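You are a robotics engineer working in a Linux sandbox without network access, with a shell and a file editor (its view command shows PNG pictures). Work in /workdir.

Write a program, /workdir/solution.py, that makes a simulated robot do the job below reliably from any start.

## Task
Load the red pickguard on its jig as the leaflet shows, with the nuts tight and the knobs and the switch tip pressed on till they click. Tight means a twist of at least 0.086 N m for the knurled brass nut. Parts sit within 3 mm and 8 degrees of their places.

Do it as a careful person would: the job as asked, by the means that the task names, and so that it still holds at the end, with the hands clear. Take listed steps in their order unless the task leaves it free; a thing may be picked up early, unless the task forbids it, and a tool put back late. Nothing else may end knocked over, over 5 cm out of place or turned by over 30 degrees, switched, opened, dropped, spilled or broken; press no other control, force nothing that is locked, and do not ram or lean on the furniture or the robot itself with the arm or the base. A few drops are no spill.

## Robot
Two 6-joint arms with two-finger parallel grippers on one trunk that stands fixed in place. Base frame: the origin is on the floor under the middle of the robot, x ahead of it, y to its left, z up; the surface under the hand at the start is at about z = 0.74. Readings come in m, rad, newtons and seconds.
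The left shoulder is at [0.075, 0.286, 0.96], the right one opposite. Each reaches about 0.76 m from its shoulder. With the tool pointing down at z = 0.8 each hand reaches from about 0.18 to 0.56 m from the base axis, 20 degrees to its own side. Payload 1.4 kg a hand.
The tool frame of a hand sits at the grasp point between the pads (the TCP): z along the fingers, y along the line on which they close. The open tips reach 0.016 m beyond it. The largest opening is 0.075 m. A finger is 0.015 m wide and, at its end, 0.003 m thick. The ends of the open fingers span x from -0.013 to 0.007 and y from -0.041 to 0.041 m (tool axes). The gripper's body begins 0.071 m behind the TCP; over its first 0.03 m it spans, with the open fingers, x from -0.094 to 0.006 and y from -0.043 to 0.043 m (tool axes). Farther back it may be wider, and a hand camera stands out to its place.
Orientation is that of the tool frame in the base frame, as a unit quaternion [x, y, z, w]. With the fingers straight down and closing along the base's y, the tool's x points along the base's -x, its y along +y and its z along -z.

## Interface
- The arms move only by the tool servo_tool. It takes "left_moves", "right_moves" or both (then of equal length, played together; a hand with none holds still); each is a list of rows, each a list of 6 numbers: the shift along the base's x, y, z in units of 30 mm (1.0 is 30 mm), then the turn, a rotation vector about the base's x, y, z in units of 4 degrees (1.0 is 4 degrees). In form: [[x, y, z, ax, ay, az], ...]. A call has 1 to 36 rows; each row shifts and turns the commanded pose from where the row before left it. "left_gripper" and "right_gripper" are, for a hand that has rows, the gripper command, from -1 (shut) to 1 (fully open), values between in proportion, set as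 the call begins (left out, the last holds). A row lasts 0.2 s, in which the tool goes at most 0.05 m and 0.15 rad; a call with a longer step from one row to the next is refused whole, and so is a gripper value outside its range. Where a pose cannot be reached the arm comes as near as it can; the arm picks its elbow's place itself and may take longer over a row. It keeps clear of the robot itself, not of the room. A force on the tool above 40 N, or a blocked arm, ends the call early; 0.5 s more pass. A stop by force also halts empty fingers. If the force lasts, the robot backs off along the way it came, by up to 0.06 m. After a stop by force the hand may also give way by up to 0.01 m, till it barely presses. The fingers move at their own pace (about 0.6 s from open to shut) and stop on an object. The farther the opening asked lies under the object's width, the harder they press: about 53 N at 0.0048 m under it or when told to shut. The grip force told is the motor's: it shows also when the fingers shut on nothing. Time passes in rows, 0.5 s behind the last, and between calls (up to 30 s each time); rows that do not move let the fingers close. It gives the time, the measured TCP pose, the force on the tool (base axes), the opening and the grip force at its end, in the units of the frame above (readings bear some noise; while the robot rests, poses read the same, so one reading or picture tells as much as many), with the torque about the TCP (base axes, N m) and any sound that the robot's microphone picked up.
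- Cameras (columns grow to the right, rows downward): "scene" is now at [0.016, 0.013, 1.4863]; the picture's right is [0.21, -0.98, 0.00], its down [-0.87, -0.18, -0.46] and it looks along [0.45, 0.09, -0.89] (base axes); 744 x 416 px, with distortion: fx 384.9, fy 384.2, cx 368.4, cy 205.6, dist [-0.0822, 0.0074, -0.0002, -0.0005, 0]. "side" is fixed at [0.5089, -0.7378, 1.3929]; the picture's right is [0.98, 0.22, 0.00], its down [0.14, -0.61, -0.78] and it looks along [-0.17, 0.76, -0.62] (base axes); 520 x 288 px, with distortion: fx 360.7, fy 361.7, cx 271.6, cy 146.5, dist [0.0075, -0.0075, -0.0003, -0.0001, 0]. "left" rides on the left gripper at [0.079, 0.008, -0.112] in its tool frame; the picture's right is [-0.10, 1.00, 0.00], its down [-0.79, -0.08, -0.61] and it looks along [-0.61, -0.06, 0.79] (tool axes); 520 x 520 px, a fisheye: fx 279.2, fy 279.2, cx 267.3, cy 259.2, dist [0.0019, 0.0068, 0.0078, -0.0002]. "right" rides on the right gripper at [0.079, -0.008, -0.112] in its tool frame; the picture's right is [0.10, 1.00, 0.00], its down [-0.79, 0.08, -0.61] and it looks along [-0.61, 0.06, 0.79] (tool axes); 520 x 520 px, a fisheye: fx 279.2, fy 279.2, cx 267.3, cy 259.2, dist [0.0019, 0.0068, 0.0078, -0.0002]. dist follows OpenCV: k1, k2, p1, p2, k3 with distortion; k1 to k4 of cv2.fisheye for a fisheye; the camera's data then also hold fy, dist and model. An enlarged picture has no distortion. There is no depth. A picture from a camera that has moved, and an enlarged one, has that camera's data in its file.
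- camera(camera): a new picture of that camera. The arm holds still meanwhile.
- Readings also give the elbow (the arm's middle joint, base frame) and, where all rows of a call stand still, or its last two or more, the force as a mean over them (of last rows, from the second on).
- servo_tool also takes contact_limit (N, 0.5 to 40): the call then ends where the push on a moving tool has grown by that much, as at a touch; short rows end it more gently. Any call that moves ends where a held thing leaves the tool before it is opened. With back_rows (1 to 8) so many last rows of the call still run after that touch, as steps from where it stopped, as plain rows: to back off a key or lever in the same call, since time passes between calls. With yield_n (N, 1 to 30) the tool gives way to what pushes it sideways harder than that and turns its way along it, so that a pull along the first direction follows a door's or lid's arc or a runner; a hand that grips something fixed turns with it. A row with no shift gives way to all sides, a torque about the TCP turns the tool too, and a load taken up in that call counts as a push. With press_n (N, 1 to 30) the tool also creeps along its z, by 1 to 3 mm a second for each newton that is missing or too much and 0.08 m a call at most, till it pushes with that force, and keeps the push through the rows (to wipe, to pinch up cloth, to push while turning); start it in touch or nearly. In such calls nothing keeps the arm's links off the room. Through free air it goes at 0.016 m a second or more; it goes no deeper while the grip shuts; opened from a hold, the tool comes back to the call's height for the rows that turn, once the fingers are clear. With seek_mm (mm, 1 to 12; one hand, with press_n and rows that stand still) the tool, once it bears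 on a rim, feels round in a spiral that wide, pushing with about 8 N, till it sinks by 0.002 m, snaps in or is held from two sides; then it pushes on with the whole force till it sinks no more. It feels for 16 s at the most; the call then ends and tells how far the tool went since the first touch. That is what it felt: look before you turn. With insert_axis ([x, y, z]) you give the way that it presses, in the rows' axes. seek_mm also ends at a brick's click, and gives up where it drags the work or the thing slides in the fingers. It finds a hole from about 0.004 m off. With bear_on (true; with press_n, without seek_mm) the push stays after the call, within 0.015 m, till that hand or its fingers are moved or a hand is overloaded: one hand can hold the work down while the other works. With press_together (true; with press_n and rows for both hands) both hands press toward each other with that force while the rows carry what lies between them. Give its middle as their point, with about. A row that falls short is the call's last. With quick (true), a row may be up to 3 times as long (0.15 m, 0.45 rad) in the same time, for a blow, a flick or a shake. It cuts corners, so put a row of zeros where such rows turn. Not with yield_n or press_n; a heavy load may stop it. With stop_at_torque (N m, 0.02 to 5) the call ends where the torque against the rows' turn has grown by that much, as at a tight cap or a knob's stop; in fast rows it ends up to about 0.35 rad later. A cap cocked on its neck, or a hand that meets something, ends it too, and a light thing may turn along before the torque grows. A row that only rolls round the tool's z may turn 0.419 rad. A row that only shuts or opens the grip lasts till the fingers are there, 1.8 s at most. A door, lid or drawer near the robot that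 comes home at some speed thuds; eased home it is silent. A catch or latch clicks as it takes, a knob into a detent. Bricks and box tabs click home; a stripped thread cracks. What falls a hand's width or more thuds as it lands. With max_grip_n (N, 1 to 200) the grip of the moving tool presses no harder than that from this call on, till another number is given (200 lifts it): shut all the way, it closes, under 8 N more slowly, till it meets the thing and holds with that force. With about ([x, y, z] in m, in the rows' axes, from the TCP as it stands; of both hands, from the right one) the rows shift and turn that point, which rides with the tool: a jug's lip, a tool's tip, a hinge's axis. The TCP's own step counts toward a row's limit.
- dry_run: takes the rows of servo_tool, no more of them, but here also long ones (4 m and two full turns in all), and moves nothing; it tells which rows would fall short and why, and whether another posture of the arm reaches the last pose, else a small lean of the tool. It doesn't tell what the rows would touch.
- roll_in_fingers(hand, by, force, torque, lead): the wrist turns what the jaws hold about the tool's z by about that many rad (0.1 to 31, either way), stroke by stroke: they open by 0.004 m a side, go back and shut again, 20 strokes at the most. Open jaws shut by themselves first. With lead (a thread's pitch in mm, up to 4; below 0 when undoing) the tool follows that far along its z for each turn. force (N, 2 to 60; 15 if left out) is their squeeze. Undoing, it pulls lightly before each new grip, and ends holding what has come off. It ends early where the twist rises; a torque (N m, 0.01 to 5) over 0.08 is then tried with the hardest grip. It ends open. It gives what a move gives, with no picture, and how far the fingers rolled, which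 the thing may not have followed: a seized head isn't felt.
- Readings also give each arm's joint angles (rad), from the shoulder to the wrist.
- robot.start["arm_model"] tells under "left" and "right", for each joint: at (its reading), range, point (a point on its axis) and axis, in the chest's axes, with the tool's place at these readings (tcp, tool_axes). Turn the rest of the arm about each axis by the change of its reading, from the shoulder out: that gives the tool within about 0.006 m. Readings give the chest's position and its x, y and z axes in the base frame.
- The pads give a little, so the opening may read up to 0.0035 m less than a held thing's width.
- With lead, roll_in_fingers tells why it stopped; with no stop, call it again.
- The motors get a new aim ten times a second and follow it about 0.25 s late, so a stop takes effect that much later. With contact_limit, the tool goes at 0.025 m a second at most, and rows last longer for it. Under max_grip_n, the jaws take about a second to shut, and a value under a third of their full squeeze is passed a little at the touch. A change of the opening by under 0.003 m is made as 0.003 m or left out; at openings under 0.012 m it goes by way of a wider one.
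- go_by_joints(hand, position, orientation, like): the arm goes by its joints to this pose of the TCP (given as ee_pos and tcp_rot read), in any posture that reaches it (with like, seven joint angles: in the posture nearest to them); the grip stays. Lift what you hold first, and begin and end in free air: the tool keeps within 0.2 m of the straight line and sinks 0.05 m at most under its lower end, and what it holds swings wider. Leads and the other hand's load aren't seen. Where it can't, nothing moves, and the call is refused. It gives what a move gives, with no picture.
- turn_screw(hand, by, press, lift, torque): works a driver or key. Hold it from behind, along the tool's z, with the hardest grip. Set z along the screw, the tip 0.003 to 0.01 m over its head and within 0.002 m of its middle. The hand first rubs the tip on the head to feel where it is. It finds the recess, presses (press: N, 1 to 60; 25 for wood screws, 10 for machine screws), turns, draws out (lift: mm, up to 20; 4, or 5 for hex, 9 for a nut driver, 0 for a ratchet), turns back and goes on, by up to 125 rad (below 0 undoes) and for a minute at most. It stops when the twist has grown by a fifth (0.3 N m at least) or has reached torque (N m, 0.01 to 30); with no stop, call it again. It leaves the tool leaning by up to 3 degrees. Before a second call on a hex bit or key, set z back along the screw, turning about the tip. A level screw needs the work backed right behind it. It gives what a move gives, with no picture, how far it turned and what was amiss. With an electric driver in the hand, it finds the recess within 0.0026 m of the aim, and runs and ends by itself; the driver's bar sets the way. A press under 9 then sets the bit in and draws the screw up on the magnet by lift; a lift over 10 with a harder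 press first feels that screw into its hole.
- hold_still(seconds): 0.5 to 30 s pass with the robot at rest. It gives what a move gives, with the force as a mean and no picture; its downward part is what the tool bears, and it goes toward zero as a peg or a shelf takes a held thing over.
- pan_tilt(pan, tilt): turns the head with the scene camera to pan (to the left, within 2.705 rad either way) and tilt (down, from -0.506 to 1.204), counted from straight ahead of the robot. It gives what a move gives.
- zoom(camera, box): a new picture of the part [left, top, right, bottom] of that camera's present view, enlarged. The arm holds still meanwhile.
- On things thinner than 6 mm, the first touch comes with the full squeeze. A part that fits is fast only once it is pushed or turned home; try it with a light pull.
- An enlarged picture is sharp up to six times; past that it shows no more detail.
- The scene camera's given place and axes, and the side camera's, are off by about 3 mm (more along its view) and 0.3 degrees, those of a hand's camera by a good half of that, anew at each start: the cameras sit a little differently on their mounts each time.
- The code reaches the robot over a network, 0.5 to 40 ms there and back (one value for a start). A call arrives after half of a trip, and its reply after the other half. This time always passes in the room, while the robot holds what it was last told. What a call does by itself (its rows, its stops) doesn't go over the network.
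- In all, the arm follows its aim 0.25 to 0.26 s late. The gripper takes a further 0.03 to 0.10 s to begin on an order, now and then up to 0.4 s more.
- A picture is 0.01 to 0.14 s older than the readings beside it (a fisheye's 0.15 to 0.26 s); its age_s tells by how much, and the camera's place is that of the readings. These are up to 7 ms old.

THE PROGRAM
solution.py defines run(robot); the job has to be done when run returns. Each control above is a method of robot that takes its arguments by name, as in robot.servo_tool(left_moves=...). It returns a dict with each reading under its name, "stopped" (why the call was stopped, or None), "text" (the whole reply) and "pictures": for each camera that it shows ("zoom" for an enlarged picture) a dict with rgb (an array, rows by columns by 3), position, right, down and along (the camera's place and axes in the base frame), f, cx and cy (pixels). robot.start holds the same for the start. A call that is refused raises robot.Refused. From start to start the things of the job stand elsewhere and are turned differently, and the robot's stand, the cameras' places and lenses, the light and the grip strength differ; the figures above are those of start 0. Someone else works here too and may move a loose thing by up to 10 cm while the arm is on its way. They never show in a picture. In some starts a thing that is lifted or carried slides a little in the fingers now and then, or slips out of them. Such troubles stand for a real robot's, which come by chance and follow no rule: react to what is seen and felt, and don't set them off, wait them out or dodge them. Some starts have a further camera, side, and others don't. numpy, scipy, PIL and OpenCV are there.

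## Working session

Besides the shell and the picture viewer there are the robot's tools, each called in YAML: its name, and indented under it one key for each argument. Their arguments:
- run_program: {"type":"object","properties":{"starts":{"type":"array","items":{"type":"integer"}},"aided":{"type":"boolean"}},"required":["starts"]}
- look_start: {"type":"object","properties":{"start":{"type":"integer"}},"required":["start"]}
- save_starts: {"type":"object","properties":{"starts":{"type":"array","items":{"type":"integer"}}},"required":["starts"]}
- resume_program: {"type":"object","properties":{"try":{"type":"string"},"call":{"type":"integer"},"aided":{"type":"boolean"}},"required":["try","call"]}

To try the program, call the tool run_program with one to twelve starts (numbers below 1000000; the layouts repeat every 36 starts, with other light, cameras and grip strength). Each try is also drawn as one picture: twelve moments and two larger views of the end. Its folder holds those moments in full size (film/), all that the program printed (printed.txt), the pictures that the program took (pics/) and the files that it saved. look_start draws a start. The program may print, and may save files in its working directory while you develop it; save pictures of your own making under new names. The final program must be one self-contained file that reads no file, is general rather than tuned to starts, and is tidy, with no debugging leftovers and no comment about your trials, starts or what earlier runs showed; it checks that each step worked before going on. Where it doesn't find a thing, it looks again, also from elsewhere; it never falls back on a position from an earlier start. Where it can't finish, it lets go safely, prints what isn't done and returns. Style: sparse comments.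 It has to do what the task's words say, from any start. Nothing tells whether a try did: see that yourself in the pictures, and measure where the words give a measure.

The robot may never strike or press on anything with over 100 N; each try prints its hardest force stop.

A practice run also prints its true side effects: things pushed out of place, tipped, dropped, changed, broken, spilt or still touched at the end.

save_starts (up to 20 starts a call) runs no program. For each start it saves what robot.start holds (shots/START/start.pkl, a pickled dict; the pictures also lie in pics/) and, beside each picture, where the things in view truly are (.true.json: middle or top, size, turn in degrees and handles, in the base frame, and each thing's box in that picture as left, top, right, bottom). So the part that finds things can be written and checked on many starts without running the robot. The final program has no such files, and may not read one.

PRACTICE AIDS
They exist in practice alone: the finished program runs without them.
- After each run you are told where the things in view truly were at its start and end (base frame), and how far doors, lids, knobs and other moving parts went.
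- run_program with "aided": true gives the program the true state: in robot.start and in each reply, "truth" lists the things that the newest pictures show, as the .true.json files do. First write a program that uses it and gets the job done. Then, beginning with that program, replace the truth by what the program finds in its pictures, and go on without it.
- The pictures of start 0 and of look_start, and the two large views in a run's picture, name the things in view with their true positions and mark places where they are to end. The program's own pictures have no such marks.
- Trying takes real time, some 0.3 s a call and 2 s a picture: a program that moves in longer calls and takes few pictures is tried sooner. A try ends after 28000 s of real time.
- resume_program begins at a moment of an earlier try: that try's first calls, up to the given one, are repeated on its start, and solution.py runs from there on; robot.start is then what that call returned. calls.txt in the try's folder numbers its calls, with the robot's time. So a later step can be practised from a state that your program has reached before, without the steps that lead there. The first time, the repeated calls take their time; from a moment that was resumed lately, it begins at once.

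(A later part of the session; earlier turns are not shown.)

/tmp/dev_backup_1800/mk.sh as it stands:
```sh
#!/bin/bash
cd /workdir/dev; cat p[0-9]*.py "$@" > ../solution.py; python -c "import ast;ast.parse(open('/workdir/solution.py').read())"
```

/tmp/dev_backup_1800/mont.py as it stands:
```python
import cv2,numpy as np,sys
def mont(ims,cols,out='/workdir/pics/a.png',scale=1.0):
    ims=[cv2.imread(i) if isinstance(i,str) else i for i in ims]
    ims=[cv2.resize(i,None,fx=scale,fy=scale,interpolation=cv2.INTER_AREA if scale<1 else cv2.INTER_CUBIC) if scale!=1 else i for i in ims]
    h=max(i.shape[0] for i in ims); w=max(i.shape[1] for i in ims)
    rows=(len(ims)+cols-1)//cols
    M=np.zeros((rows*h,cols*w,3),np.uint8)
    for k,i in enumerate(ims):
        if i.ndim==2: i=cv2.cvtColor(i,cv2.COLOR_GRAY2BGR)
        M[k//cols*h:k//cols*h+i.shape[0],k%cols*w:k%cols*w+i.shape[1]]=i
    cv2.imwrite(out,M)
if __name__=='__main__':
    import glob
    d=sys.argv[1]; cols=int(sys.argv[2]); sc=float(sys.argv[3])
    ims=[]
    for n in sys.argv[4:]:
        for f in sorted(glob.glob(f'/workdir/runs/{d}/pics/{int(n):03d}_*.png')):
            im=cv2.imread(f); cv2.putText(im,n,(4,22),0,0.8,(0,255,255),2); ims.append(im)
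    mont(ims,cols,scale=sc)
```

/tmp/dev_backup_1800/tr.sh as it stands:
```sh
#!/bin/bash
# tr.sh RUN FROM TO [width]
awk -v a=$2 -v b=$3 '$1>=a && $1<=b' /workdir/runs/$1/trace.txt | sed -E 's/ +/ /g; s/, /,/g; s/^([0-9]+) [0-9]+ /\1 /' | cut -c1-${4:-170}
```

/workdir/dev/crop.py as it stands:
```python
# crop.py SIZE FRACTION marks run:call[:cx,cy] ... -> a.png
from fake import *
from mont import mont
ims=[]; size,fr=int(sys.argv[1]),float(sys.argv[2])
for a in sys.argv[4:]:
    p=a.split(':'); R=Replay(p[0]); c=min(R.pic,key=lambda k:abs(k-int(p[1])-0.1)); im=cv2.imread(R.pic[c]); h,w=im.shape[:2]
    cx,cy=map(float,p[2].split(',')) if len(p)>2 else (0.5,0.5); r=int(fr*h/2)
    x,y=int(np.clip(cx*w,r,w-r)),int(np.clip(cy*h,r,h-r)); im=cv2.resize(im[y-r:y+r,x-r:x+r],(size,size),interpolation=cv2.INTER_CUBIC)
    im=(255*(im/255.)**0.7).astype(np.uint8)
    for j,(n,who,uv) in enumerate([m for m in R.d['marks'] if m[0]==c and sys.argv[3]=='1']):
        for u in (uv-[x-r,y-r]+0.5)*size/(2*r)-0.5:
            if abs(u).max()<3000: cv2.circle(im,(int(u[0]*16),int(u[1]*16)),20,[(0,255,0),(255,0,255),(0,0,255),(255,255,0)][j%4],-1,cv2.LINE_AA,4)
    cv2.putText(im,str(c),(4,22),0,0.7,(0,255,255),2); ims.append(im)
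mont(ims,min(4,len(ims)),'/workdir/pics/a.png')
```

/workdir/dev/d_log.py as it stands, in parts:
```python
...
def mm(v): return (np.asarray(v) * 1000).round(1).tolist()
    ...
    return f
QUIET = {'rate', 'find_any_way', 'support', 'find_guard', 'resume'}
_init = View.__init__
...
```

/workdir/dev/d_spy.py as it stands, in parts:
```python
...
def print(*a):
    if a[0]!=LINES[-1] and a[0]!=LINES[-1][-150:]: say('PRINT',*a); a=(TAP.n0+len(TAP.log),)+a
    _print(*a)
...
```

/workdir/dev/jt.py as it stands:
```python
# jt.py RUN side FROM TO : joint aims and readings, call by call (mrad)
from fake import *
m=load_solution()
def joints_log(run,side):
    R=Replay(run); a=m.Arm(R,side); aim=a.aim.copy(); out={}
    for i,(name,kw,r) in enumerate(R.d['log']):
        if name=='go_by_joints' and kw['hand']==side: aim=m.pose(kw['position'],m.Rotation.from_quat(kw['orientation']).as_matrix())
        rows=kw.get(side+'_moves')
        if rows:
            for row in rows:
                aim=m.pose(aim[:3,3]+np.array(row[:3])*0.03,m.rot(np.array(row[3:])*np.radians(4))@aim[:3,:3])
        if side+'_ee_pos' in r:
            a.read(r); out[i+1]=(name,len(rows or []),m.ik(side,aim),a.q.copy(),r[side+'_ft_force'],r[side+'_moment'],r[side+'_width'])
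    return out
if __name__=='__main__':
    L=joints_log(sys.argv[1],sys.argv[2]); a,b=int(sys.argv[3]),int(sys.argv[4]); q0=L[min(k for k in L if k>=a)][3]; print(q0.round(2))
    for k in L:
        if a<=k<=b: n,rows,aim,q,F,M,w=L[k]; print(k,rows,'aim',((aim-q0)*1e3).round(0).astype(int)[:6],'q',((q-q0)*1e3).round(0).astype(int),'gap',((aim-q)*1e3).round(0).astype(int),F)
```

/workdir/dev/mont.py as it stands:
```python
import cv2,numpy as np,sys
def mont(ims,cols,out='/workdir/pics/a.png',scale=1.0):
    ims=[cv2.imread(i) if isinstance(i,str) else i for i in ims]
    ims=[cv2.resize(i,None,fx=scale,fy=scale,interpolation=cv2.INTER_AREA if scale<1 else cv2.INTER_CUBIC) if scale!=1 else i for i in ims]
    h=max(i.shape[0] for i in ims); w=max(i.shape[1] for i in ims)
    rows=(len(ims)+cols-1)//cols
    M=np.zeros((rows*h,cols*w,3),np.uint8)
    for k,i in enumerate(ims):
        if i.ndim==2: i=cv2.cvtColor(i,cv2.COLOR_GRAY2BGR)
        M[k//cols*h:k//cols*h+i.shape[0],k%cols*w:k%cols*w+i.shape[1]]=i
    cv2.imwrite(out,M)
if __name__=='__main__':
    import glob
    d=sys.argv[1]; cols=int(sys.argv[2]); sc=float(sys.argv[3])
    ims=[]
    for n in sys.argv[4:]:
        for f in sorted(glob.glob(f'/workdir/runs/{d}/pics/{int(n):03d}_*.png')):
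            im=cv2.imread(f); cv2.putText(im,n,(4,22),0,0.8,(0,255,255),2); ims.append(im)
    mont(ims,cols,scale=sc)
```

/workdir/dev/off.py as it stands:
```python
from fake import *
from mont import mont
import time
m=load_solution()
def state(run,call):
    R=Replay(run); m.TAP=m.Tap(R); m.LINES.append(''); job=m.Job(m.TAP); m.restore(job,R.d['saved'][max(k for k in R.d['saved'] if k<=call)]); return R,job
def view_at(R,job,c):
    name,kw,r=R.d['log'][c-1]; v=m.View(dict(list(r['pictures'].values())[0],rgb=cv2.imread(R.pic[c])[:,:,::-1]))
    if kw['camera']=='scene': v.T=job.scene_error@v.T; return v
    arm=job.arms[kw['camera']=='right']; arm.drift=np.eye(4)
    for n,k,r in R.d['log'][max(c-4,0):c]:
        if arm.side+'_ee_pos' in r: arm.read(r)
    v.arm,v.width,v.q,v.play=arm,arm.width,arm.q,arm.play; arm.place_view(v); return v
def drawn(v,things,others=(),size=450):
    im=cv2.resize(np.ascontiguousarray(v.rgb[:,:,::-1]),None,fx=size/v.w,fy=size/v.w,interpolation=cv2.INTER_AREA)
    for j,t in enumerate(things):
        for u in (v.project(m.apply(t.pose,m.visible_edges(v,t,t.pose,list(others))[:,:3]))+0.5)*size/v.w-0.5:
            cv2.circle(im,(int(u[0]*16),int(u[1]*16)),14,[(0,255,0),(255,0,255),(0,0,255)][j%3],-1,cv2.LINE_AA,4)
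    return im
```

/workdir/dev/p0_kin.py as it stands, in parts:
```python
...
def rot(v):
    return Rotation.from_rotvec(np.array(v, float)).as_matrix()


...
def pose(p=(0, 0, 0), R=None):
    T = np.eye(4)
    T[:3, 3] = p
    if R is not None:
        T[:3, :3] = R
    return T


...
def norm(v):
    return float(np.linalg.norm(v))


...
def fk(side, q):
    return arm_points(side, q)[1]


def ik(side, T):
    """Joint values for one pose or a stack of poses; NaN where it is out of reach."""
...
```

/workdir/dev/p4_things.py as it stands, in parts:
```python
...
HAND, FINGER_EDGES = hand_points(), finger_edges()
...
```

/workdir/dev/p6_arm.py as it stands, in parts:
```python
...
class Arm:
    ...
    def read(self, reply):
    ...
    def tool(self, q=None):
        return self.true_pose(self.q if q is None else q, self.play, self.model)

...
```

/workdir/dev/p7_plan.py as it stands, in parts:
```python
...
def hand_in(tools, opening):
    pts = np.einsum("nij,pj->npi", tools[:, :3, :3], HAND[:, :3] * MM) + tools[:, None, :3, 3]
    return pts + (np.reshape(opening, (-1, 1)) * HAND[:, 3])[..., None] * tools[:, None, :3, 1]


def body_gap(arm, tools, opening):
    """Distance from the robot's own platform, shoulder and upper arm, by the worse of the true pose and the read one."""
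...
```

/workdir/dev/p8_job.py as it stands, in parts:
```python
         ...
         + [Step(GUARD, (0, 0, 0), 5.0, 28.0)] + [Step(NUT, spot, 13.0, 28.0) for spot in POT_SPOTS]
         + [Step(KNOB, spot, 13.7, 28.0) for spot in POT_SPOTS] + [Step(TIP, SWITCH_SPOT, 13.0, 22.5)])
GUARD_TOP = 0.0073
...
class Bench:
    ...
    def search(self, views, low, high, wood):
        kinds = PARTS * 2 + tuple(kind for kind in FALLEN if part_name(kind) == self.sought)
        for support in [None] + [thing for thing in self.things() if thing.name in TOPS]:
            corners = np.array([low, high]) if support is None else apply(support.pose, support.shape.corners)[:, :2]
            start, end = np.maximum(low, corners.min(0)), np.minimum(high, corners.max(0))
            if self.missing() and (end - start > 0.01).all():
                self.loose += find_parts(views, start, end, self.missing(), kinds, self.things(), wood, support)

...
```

```bash
cd /workdir/dev; sed -i "s/^QUIET = {'rate',/QUIET = {'rate', 'fitted',/" d_log.py; sed -i 's/Step(TIP, SWITCH_SPOT, 13.0, 22.5)/Step(TIP, SWITCH_SPOT, 14.0, 22.5)/' p8_job.py; cat > ev.sh <<'E'
#!/bin/bash
# ev.sh RUN FROM TO [width]: events only
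./tr.sh $1 $2 $3 ${4:-150} | grep -v "^[0-9]* fit \| move \|settle\|survey\|look_round\|PRINT\| swing \| sight "
E
chmod +x ev.sh; ./ev.sh 041_start144 810 990 | head -60; ./tr.sh 041_start144 830 831 900 | grep survey; python jt.py 041_start144 right 810 814
```

```text
810 check_seated (2) SEATED nut [0.0,-0.1,-4.1] [0.0,-0.0,-60.1]
810 STEP 13 nut
812 ! servo_tool right hand out of reach,approached as far as the arm can: row 29 (row 29: the arm would meet the robot's body; short by 0.006 m and 0
812 FAILED Failed('the right arm was stopped on its way')
815 grip (1) 10.9
833 at_rest (0) lying nut [246.8,-24.4,785.4] tilt 0 sup 0.56
836 at_rest (0) lying nut [255.1,-24.3,770.6] tilt 0 sup 0.67
836 any_way (0) lying nut [255.1,-24.3,770.6] tilt 0 sup 0.42
836 inspect (7) lying nut [255.1,-24.3,763.1] -90
836 STEP 13 nut
839 at_rest (0) nut [188.3,-33.7,742.3] tilt 0 sup 0.56
842 at_rest (0) nut [188.3,-33.6,740.8] tilt 0 sup 0.57
842 any_way (0) nut [188.3,-33.7,742.3] tilt 0 sup 0.42
842 inspect (6) nut [188.3,-33.7,739.8] -1
844 ! servo_tool right hand out of reach,approached as far as the arm can: row 35 (row 35: the arm would meet the robot's body; short by 0.004 m and 0
844 FAILED Failed('the right arm was stopped on its way')
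847 grip (1) 10.9
864 at_rest (0) lying nut [247.2,-24.1,785.4] tilt 0 sup 0.55
867 at_rest (0) lying nut [225.2,-1.1,776.3] tilt 0 sup 0.42
867 any_way (0) PROPPED nut [230.8,-3.9,776.6] tilt 84 sup 0.41
867 inspect (7) nut [230.8,-3.9,768.9] -0
867 STEP 13 nut
870 at_rest (0) lying nut [239.6,-13.6,776.4] tilt 0 sup 0.41
873 at_rest (0) lying nut [224.9,5.7,775.4] tilt 0 sup 0.62
873 any_way (0) lying nut [224.9,5.7,775.4] tilt 0 sup 0.47
873 inspect (6) lying nut [224.9,5.7,767.9] -0
878 FAILED Failed('the nut is not where it was')
881 grip (1) 10.9
897 at_rest (0) lying nut [247.0,-24.8,785.4] tilt 0 sup 0.56
900 at_rest (0) lying nut [225.2,-2.3,780.3] tilt 0 sup 0.40
900 any_way (0) PROPPED nut [230.8,-4.7,780.5] tilt 84 sup 0.47
900 inspect (7) nut [230.8,-4.7,772.8] 0
900 STEP 13 nut
903 at_rest (0) lying nut [242.6,-13.4,780.3] tilt 0 sup 0.00
906 at_rest (0) lying nut [241.1,-18.4,784.8] tilt 0 sup 0.66
906 any_way (0) lying nut [241.1,-18.4,784.8] tilt 0 sup 0.40
906 inspect (6) lying nut [241.1,-18.5,777.3] 89
906 PICK lying nut left [241.1,-18.5,777.3] w 15.0 lean 42 final
911 FAILED Failed('the nut is not where it was')
927 at_rest (0) lying nut [225.3,12.2,777.4] tilt 0 sup 0.40
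930 at_rest (0) lying nut [222.3,17.2,759.4] tilt 0 sup 0.73
930 any_way (0) lying nut [222.3,17.2,759.4] tilt 0 sup 0.72
930 inspect (6) lying nut [222.3,17.2,751.9] -1
930 STEP 13 nut
933 at_rest (0) nut [188.5,-33.5,742.5] tilt 0 sup 0.56
936 at_rest (0) nut [188.5,-33.4,739.2] tilt 0 sup 0.57
936 any_way (0) nut [188.5,-33.4,739.2] tilt 0 sup 0.43
936 inspect (6) nut [188.5,-33.4,736.7] -0
947 bear True 3.0 [191.2,-50.8,741.7] [-0.8,0.9,3.2]
948 bear True 3.0 [193.1,-49.0,740.8] [0.3,-2.1,1.7]
949 bear True 3.0 [194.7,-43.9,741.1] [-0.1,-3.3,3.0]
953 at_rest (0) nut [189.3,-32.4,739.7] tilt 0 sup 0.58
956 at_rest (0) nut [189.3,-32.5,742.7] tilt 0 sup 0.56
956 any_way (0) nut [189.3,-32.5,742.7] tilt 0 sup 0.58
956 inspect (6) nut [189.3,-32.5,740.2] 1
956 slide (20) SLID
958 ! servo_tool left hand out of reach,approached as far as the arm can: row 20 (row 20: the arm would meet the robot's body; short by 0.006 m and 0.
958 FAILED Failed('the left arm was stopped on its way')
961 grip (1) 10.9
977 at_rest (0) lying nut [247.6,-24.5,785.4] tilt 0 sup 0.42
[ 0.8  0.9  1.1  1.1  0.1 -0.7]
811 0 aim [ 1  0 -1  5 -1  0] q [0 0 0 0 0 0] gap [ 1  0 -1  5 -1  0] [0.9, 1.3, -0.3]
812 36 aim [-206 -374 1088 -294  614 1637] q [-238 -409 1014 -176  598 1674] gap [  32   35   75 -118   17  -37] [-0.3, 0.0, 0.1]
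813 0 aim [-239 -412 1013 -176  597 1675] q [-238 -409 1013 -175  597 1674] gap [ 0 -3 -1  0  0  1] [-0.3, 0.7, -0.2]
814 1 aim [-239 -412 1012 -175  597 1675] q [-239 -410 1014 -176  597 1674] gap [ 0 -2 -2  1  0  1] [-0.2, -0.1, 0.7]
```

```bash
cd /workdir/dev; cat > t76.py <<'E'
from off import *
from scipy.spatial.transform import Rotation
import re,glob
def show(run,c):
    R,job=state(run,c); name,kw,r=R.d['log'][c-1]; side='left' if 'left_moves' in kw else 'right'; arm=job.arms[side=='right']
    for n,k,rr in R.d['log'][c-4:c-1]:
        if side+'_ee_pos' in rr: arm.read(rr); last=(n,k)
    T=m.fk(side,arm.q); row=int(re.search(r'row (\d+)',r['text']).group(1)); Ts=[]
    for x in kw[side+'_moves']:
        T=m.pose(T[:3,3]+np.array(x[:3])*.03,m.rot(np.radians(4)*np.array(x[3:]))@T[:3,:3]); Ts.append(T)
    print(run,c,'row',row,'of',len(Ts),'opening',r[side+'_width'],re.search(r'short by [^)]*',r['text']).group(0))
    for i in range(max(0,row-4),min(len(Ts),row+3)):
        q=m.ik(side,Ts[i]); pts=m.hand_in(Ts[i][None],r[side+'_width'])[0]; out=np.maximum(m.SLAB_LOW-pts,pts-m.SLAB_HIGH); d=np.linalg.norm(np.maximum(out,0),axis=-1)+np.minimum(out.max(-1),0); k=d.argmin()
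        print('  ',i+1,(q*100).round().astype(int),m.mm(Ts[i][:3,3]),'slab %.0f'%(d[k]*1000),m.HAND[k,:3].round(),m.mm(pts[k]),'gap %.0f'%(1000*m.body_gap(arm,arm.tool(q)[None],r[side+'_width'])[0]))
for f in sorted(glob.glob('../runs/039_*/trace.txt')+glob.glob('../runs/041_*/trace.txt')):
    for l in open(f):
        if "robot's body" in l and '!' in l: show(f.split('/')[2],int(l.split()[0]))
E
timeout 500 python t76.py 2>&1 | cut -c1-150; python crop.py 400 1 0 041_start144:833 041_start144:836 041_start144:839 041_start144:930
```

```text
039_start85 547 row 5 of 6 opening 0.0232 short by 0.004 m and 0.0 rad
   2 [110  97 118  81 -31 -90] [298.2, 131.1, 781.6] slab 9 [  94.   22. -103.] [172.0, 135.2, 844.6] gap 4
   3 [110  98 119  80 -31 -90] [297.9, 131.1, 777.1] slab 5 [  94.   22. -133.] [161.2, 134.6, 868.2] gap -1
   4 [110  98 119  78 -31 -90] [297.7, 131.2, 772.6] slab 1 [  94.   22. -133.] [160.9, 134.7, 863.7] gap -5
   5 [110  99 120  77 -31 -90] [297.4, 131.4, 768.1] slab -2 [  94.   22. -133.] [160.6, 134.7, 859.2] gap -5
   6 [110  99 120  77 -31 -90] [297.6, 131.2, 766.2] slab -2 [  94.   22. -133.] [161.1, 134.4, 857.7] gap -4
039_start86 549 row 35 of 36 opening 0.0278 short by 0.005 m and 0.0 rad
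   32 [-74  21 260 -19 -71 -89] [224.4, 38.3, 800.0] slab 14 [-27. -56. -71.] [176.8, 86.7, 865.5] gap 14
   33 [-74  23 261 -22 -71 -89] [224.2, 38.4, 793.8] slab 14 [-27. -56. -71.] [176.6, 86.8, 859.3] gap 14
   34 [-74  26 261 -25 -71 -89] [223.8, 38.7, 787.7] slab 13 [-27. -56. -71.] [176.2, 87.0, 853.2] gap 14
   35 [-74  28 262 -28 -71 -89] [223.6, 39.0, 783.4] slab 13 [-60. -56. -71.] [170.1, 66.4, 873.7] gap 13
   36 [-74  29 262 -29 -71 -89] [223.5, 39.2, 781.7] slab 11 [-60. -56. -71.] [170.0, 66.6, 871.9] gap 12
039_start86 566 row 20 of 28 opening 0.0275 short by 0.005 m and 0.0 rad
   17 [113  58 170  84   1  66] [236.0, 13.9, 825.3] slab 18 [-84.  27. -45.] [178.1, 86.3, 872.1] gap 19
   18 [113  59 171  82   1  66] [235.7, 14.4, 819.0] slab 14 [-94.  27. -48.] [175.7, 96.3, 869.0] gap 15
   19 [113  60 172  80   1  66] [235.6, 14.6, 812.8] slab 13 [-94.  27. -48.] [175.7, 96.5, 862.8] gap 14
   20 [113  61 173  78   1  66] [235.6, 14.7, 806.6] slab 13 [-94.  27. -48.] [175.6, 96.6, 856.6] gap 14
   21 [113  63 174  76   1  66] [235.5, 14.7, 800.4] slab 11 [-60.  56. -71.] [168.1, 59.6, 872.5] gap 11
   22 [113  64 174  74   1  66] [235.3, 14.6, 794.2] slab 6 [-60.  56. -71.] [167.9, 59.5, 866.4] gap 7
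   23 [113  65 175  72   1  66] [235.1, 14.4, 788.0] slab 5 [-60.  56. -71.] [167.7, 59.3, 860.2] gap 6
041_start144 812 row 29 of 36 opening 0.0 short by 0.006 m and 0.0 rad
   26 [ 56  50 210  99  65  96] [194.6, -130.1, 818.8] slab 18 [ 7.  3. 16.] [180.7, -131.2, 807.9] gap 16
   27 [ 57  50 211  96  65  95] [191.3, -129.9, 813.3] slab 14 [ 7.  3. 16.] [177.4, -131.0, 802.4] gap 13
   28 [ 58  51 213  93  66  95] [187.9, -129.9, 808.0] slab 11 [ 7.  3. 16.] [174.0, -131.0, 797.0] gap 12
   29 [ 58  52 215  90  66  94] [184.4, -129.9, 802.7] slab 10 [ 7.  4. 13.] [171.9, -132.0, 794.3] gap 11
   30 [ 59  53 217  87  66  93] [180.9, -130.1, 797.6] slab 9 [7. 4. 9.] [170.2, -133.4, 792.6] gap 11
   31 [ 59  53 219  84  66  92] [177.2, -130.3, 792.6] slab 8 [7. 6. 3.] [169.3, -135.5, 792.7] gap 10
   32 [ 60  54 220  82  67  92] [174.6, -130.5, 789.1] slab 8 [ 7.  7. -5.] [170.4, -138.3, 796.1] gap 9
041_start144 844 row 35 of 36 opening 0.0 short by 0.004 m and 0.0 rad
   32 [  69   65  181  115   50 -176] [213.0, -20.2, 835.0] slab 36 [ 7. -3. 16.] [199.2, -13.3, 826.3] gap 32
   33 [  70   65  183  112   50 -177] [209.8, -20.0, 829.6] slab 33 [ 7. -3. 16.] [196.0, -13.1, 821.0] gap 29
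   34 [  71   66  185  110   50 -178] [206.6, -19.9, 824.4] slab 30 [ 7. -3. 16.] [192.7, -13.1, 815.7] gap 26
   35 [  71   66  187  107   50 -178] [203.2, -19.9, 819.2] slab 26 [ 7. -3. 16.] [189.4, -13.1, 810.6] gap 23
   36 [  72   67  188  105   51 -179] [199.8, -20.0, 814.1] slab 23 [ 7. -3. 16.] [186.0, -13.2, 805.5] gap 19
041_start144 958 row 20 of 29 opening 0.0 short by 0.006 m and 0.0 rad
   17 [-93  71 158  95 -55 -31] [211.4, -28.3, 826.4] slab 36 [ 7. -3. 16.] [198.9, -26.7, 814.0] gap 40
   18 [-93  71 160  92 -55 -30] [207.9, -28.5, 820.7] slab 32 [ 7. -3. 16.] [195.4, -26.9, 808.3] gap 37
   19 [-94  72 162  89 -56 -29] [204.4, -28.7, 815.1] slab 29 [ 7. -3. 16.] [191.9, -27.1, 802.6] gap 31
   20 [-95  72 164  86 -56 -29] [200.7, -28.6, 809.5] slab 25 [ 7. -3. 16.] [188.2, -27.0, 797.1] gap 27
   21 [-96  72 166  84 -56 -28] [197.1, -28.5, 804.0] slab 22 [ 7. -3. 16.] [184.5, -26.9, 791.6] gap 25
   22 [-96  73 168  81 -56 -27] [193.3, -28.2, 798.6] slab 21 [ 7. -4.  9.] [183.0, -25.2, 792.9] gap 23
   23 [-97  73 170  78 -56 -26] [189.5, -27.8, 793.3] slab 19 [ 7. -6.  3.] [181.0, -23.7, 793.2] gap 21
```

View /workdir/pics/a.png

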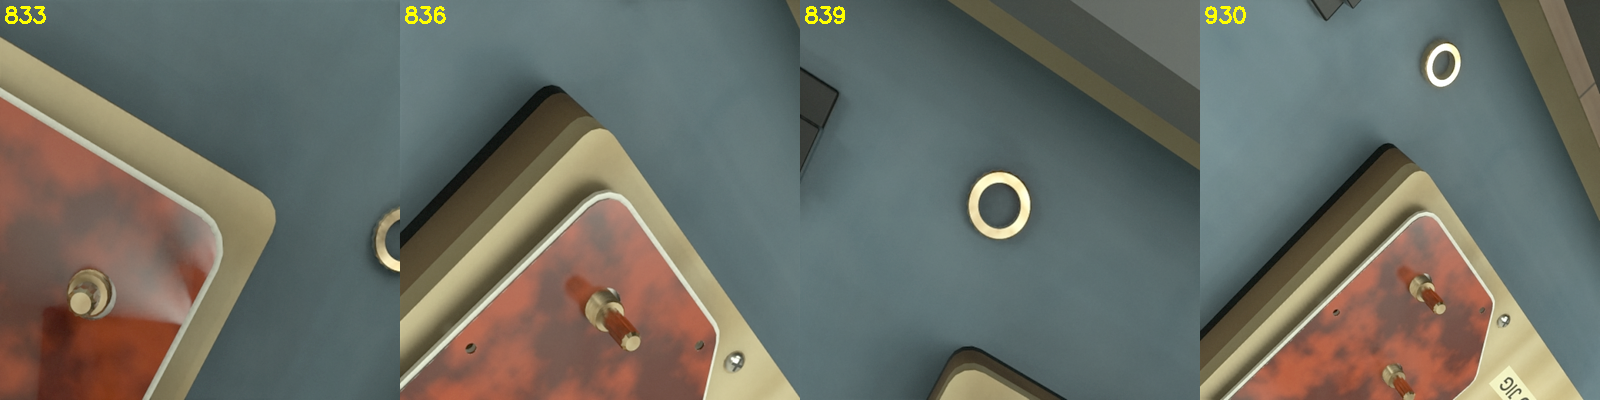

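```bash
cd /workdir/dev; ls; wc -l p*.py; cat mk.sh
```

```text
arm.pkl
armfit.py
armfit2.py
ba.pkl
ba_all.pkl
ba_all.py
ba_guard.py
ba_jig.py
ba_part.py
bak
calviews.pkl
crop.py
d_log.py
d_main.py
d_spy.py
d_sw.py
d_truth.py
d_x1.py
d_x10.py
d_x2.py
d_x3.py
d_x4.py
d_x5.py
d_x6.py
d_x7.py
d_x8.py
d_x9.py
det.pkl
e1.py
e2.py
e3.py
e4.py
e40.py
e41.py
e42.py
e43.py
e44.py
e_drop.py
e_guard.py
ed.py
edit40.py
ev.sh
fake.py
fg.py
fing.py
fingerfit.pkl
guardviews.pkl
harvest.py
hv.py
ins.sh
jt.py
kin0.py
last.py
lay
lever.pkl
lf.py
lib.py
lib.sh
logs.py
med.pkl
mk.sh
mont.py
moves.pkl
off.py
old
old038.py
p0_kin.py
p1_cam.py
p2_shape.py
p3_fit.py
p4_things.py
p5_find.py
p5_g_detect.py
p6_arm.py
p7_plan.py
p8_job.py
p9_job.py
p9z_run.py
res.py
sight.pkl
smoke.py
snap.py
st1.py
st2.py
st3.py
sv.py
t1.py
t10.py
t11.py
t2.py
t20.py
t21.py
t22.py
t23.py
t24.py
t25.py
t26.py
t27.py
t28.py
t29.py
t3.py
t30.py
t31.py
t32.py
t33.py
t34.py
t35.py
t4.py
t40.py
t41.py
t42.py
t43.py
t44.py
t45.py
t46.py
t47.py
t48.py
t49.py
t5.py
t50.py
t51.py
t52.py
t53.py
t54.py
t55.py
t56.py
t57.py
t58.py
t59.py
t6.py
t60.py
t61.py
t62.py
t63.py
t64.py
t65.py
t66.py
t67.py
t67b.py
t68.py
t69.py
t7.py
t70.py
t71.py
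t72.py
t73.py
t74.py
t75.py
t76.py
t8.py
t9.py
t_kin.py
tip.sh
tr.sh
x1.py
x2.py
x3.py
x4.py
x5.py
x6.py
x7.py
x8.py
x_base.py
   143 p0_kin.py
    68 p1_cam.py
   141 p2_shape.py
   118 p3_fit.py
   212 p4_things.py
    71 p5_find.py
   167 p5_g_detect.py
   278 p6_arm.py
   294 p7_plan.py
   413 p8_job.py
   503 p9_job.py
    11 p9z_run.py
  2419 total
#!/bin/bash
cd /workdir/dev; cat p[0-9]*.py "$@" > ../solution.py
[ $# -gt 0 ] && sed -i 's/^                return thing$/                thing.merit = merit; return thing/' ../solution.py
python -c "import ast;ast.parse(open('/workdir/solution.py').read())"
```

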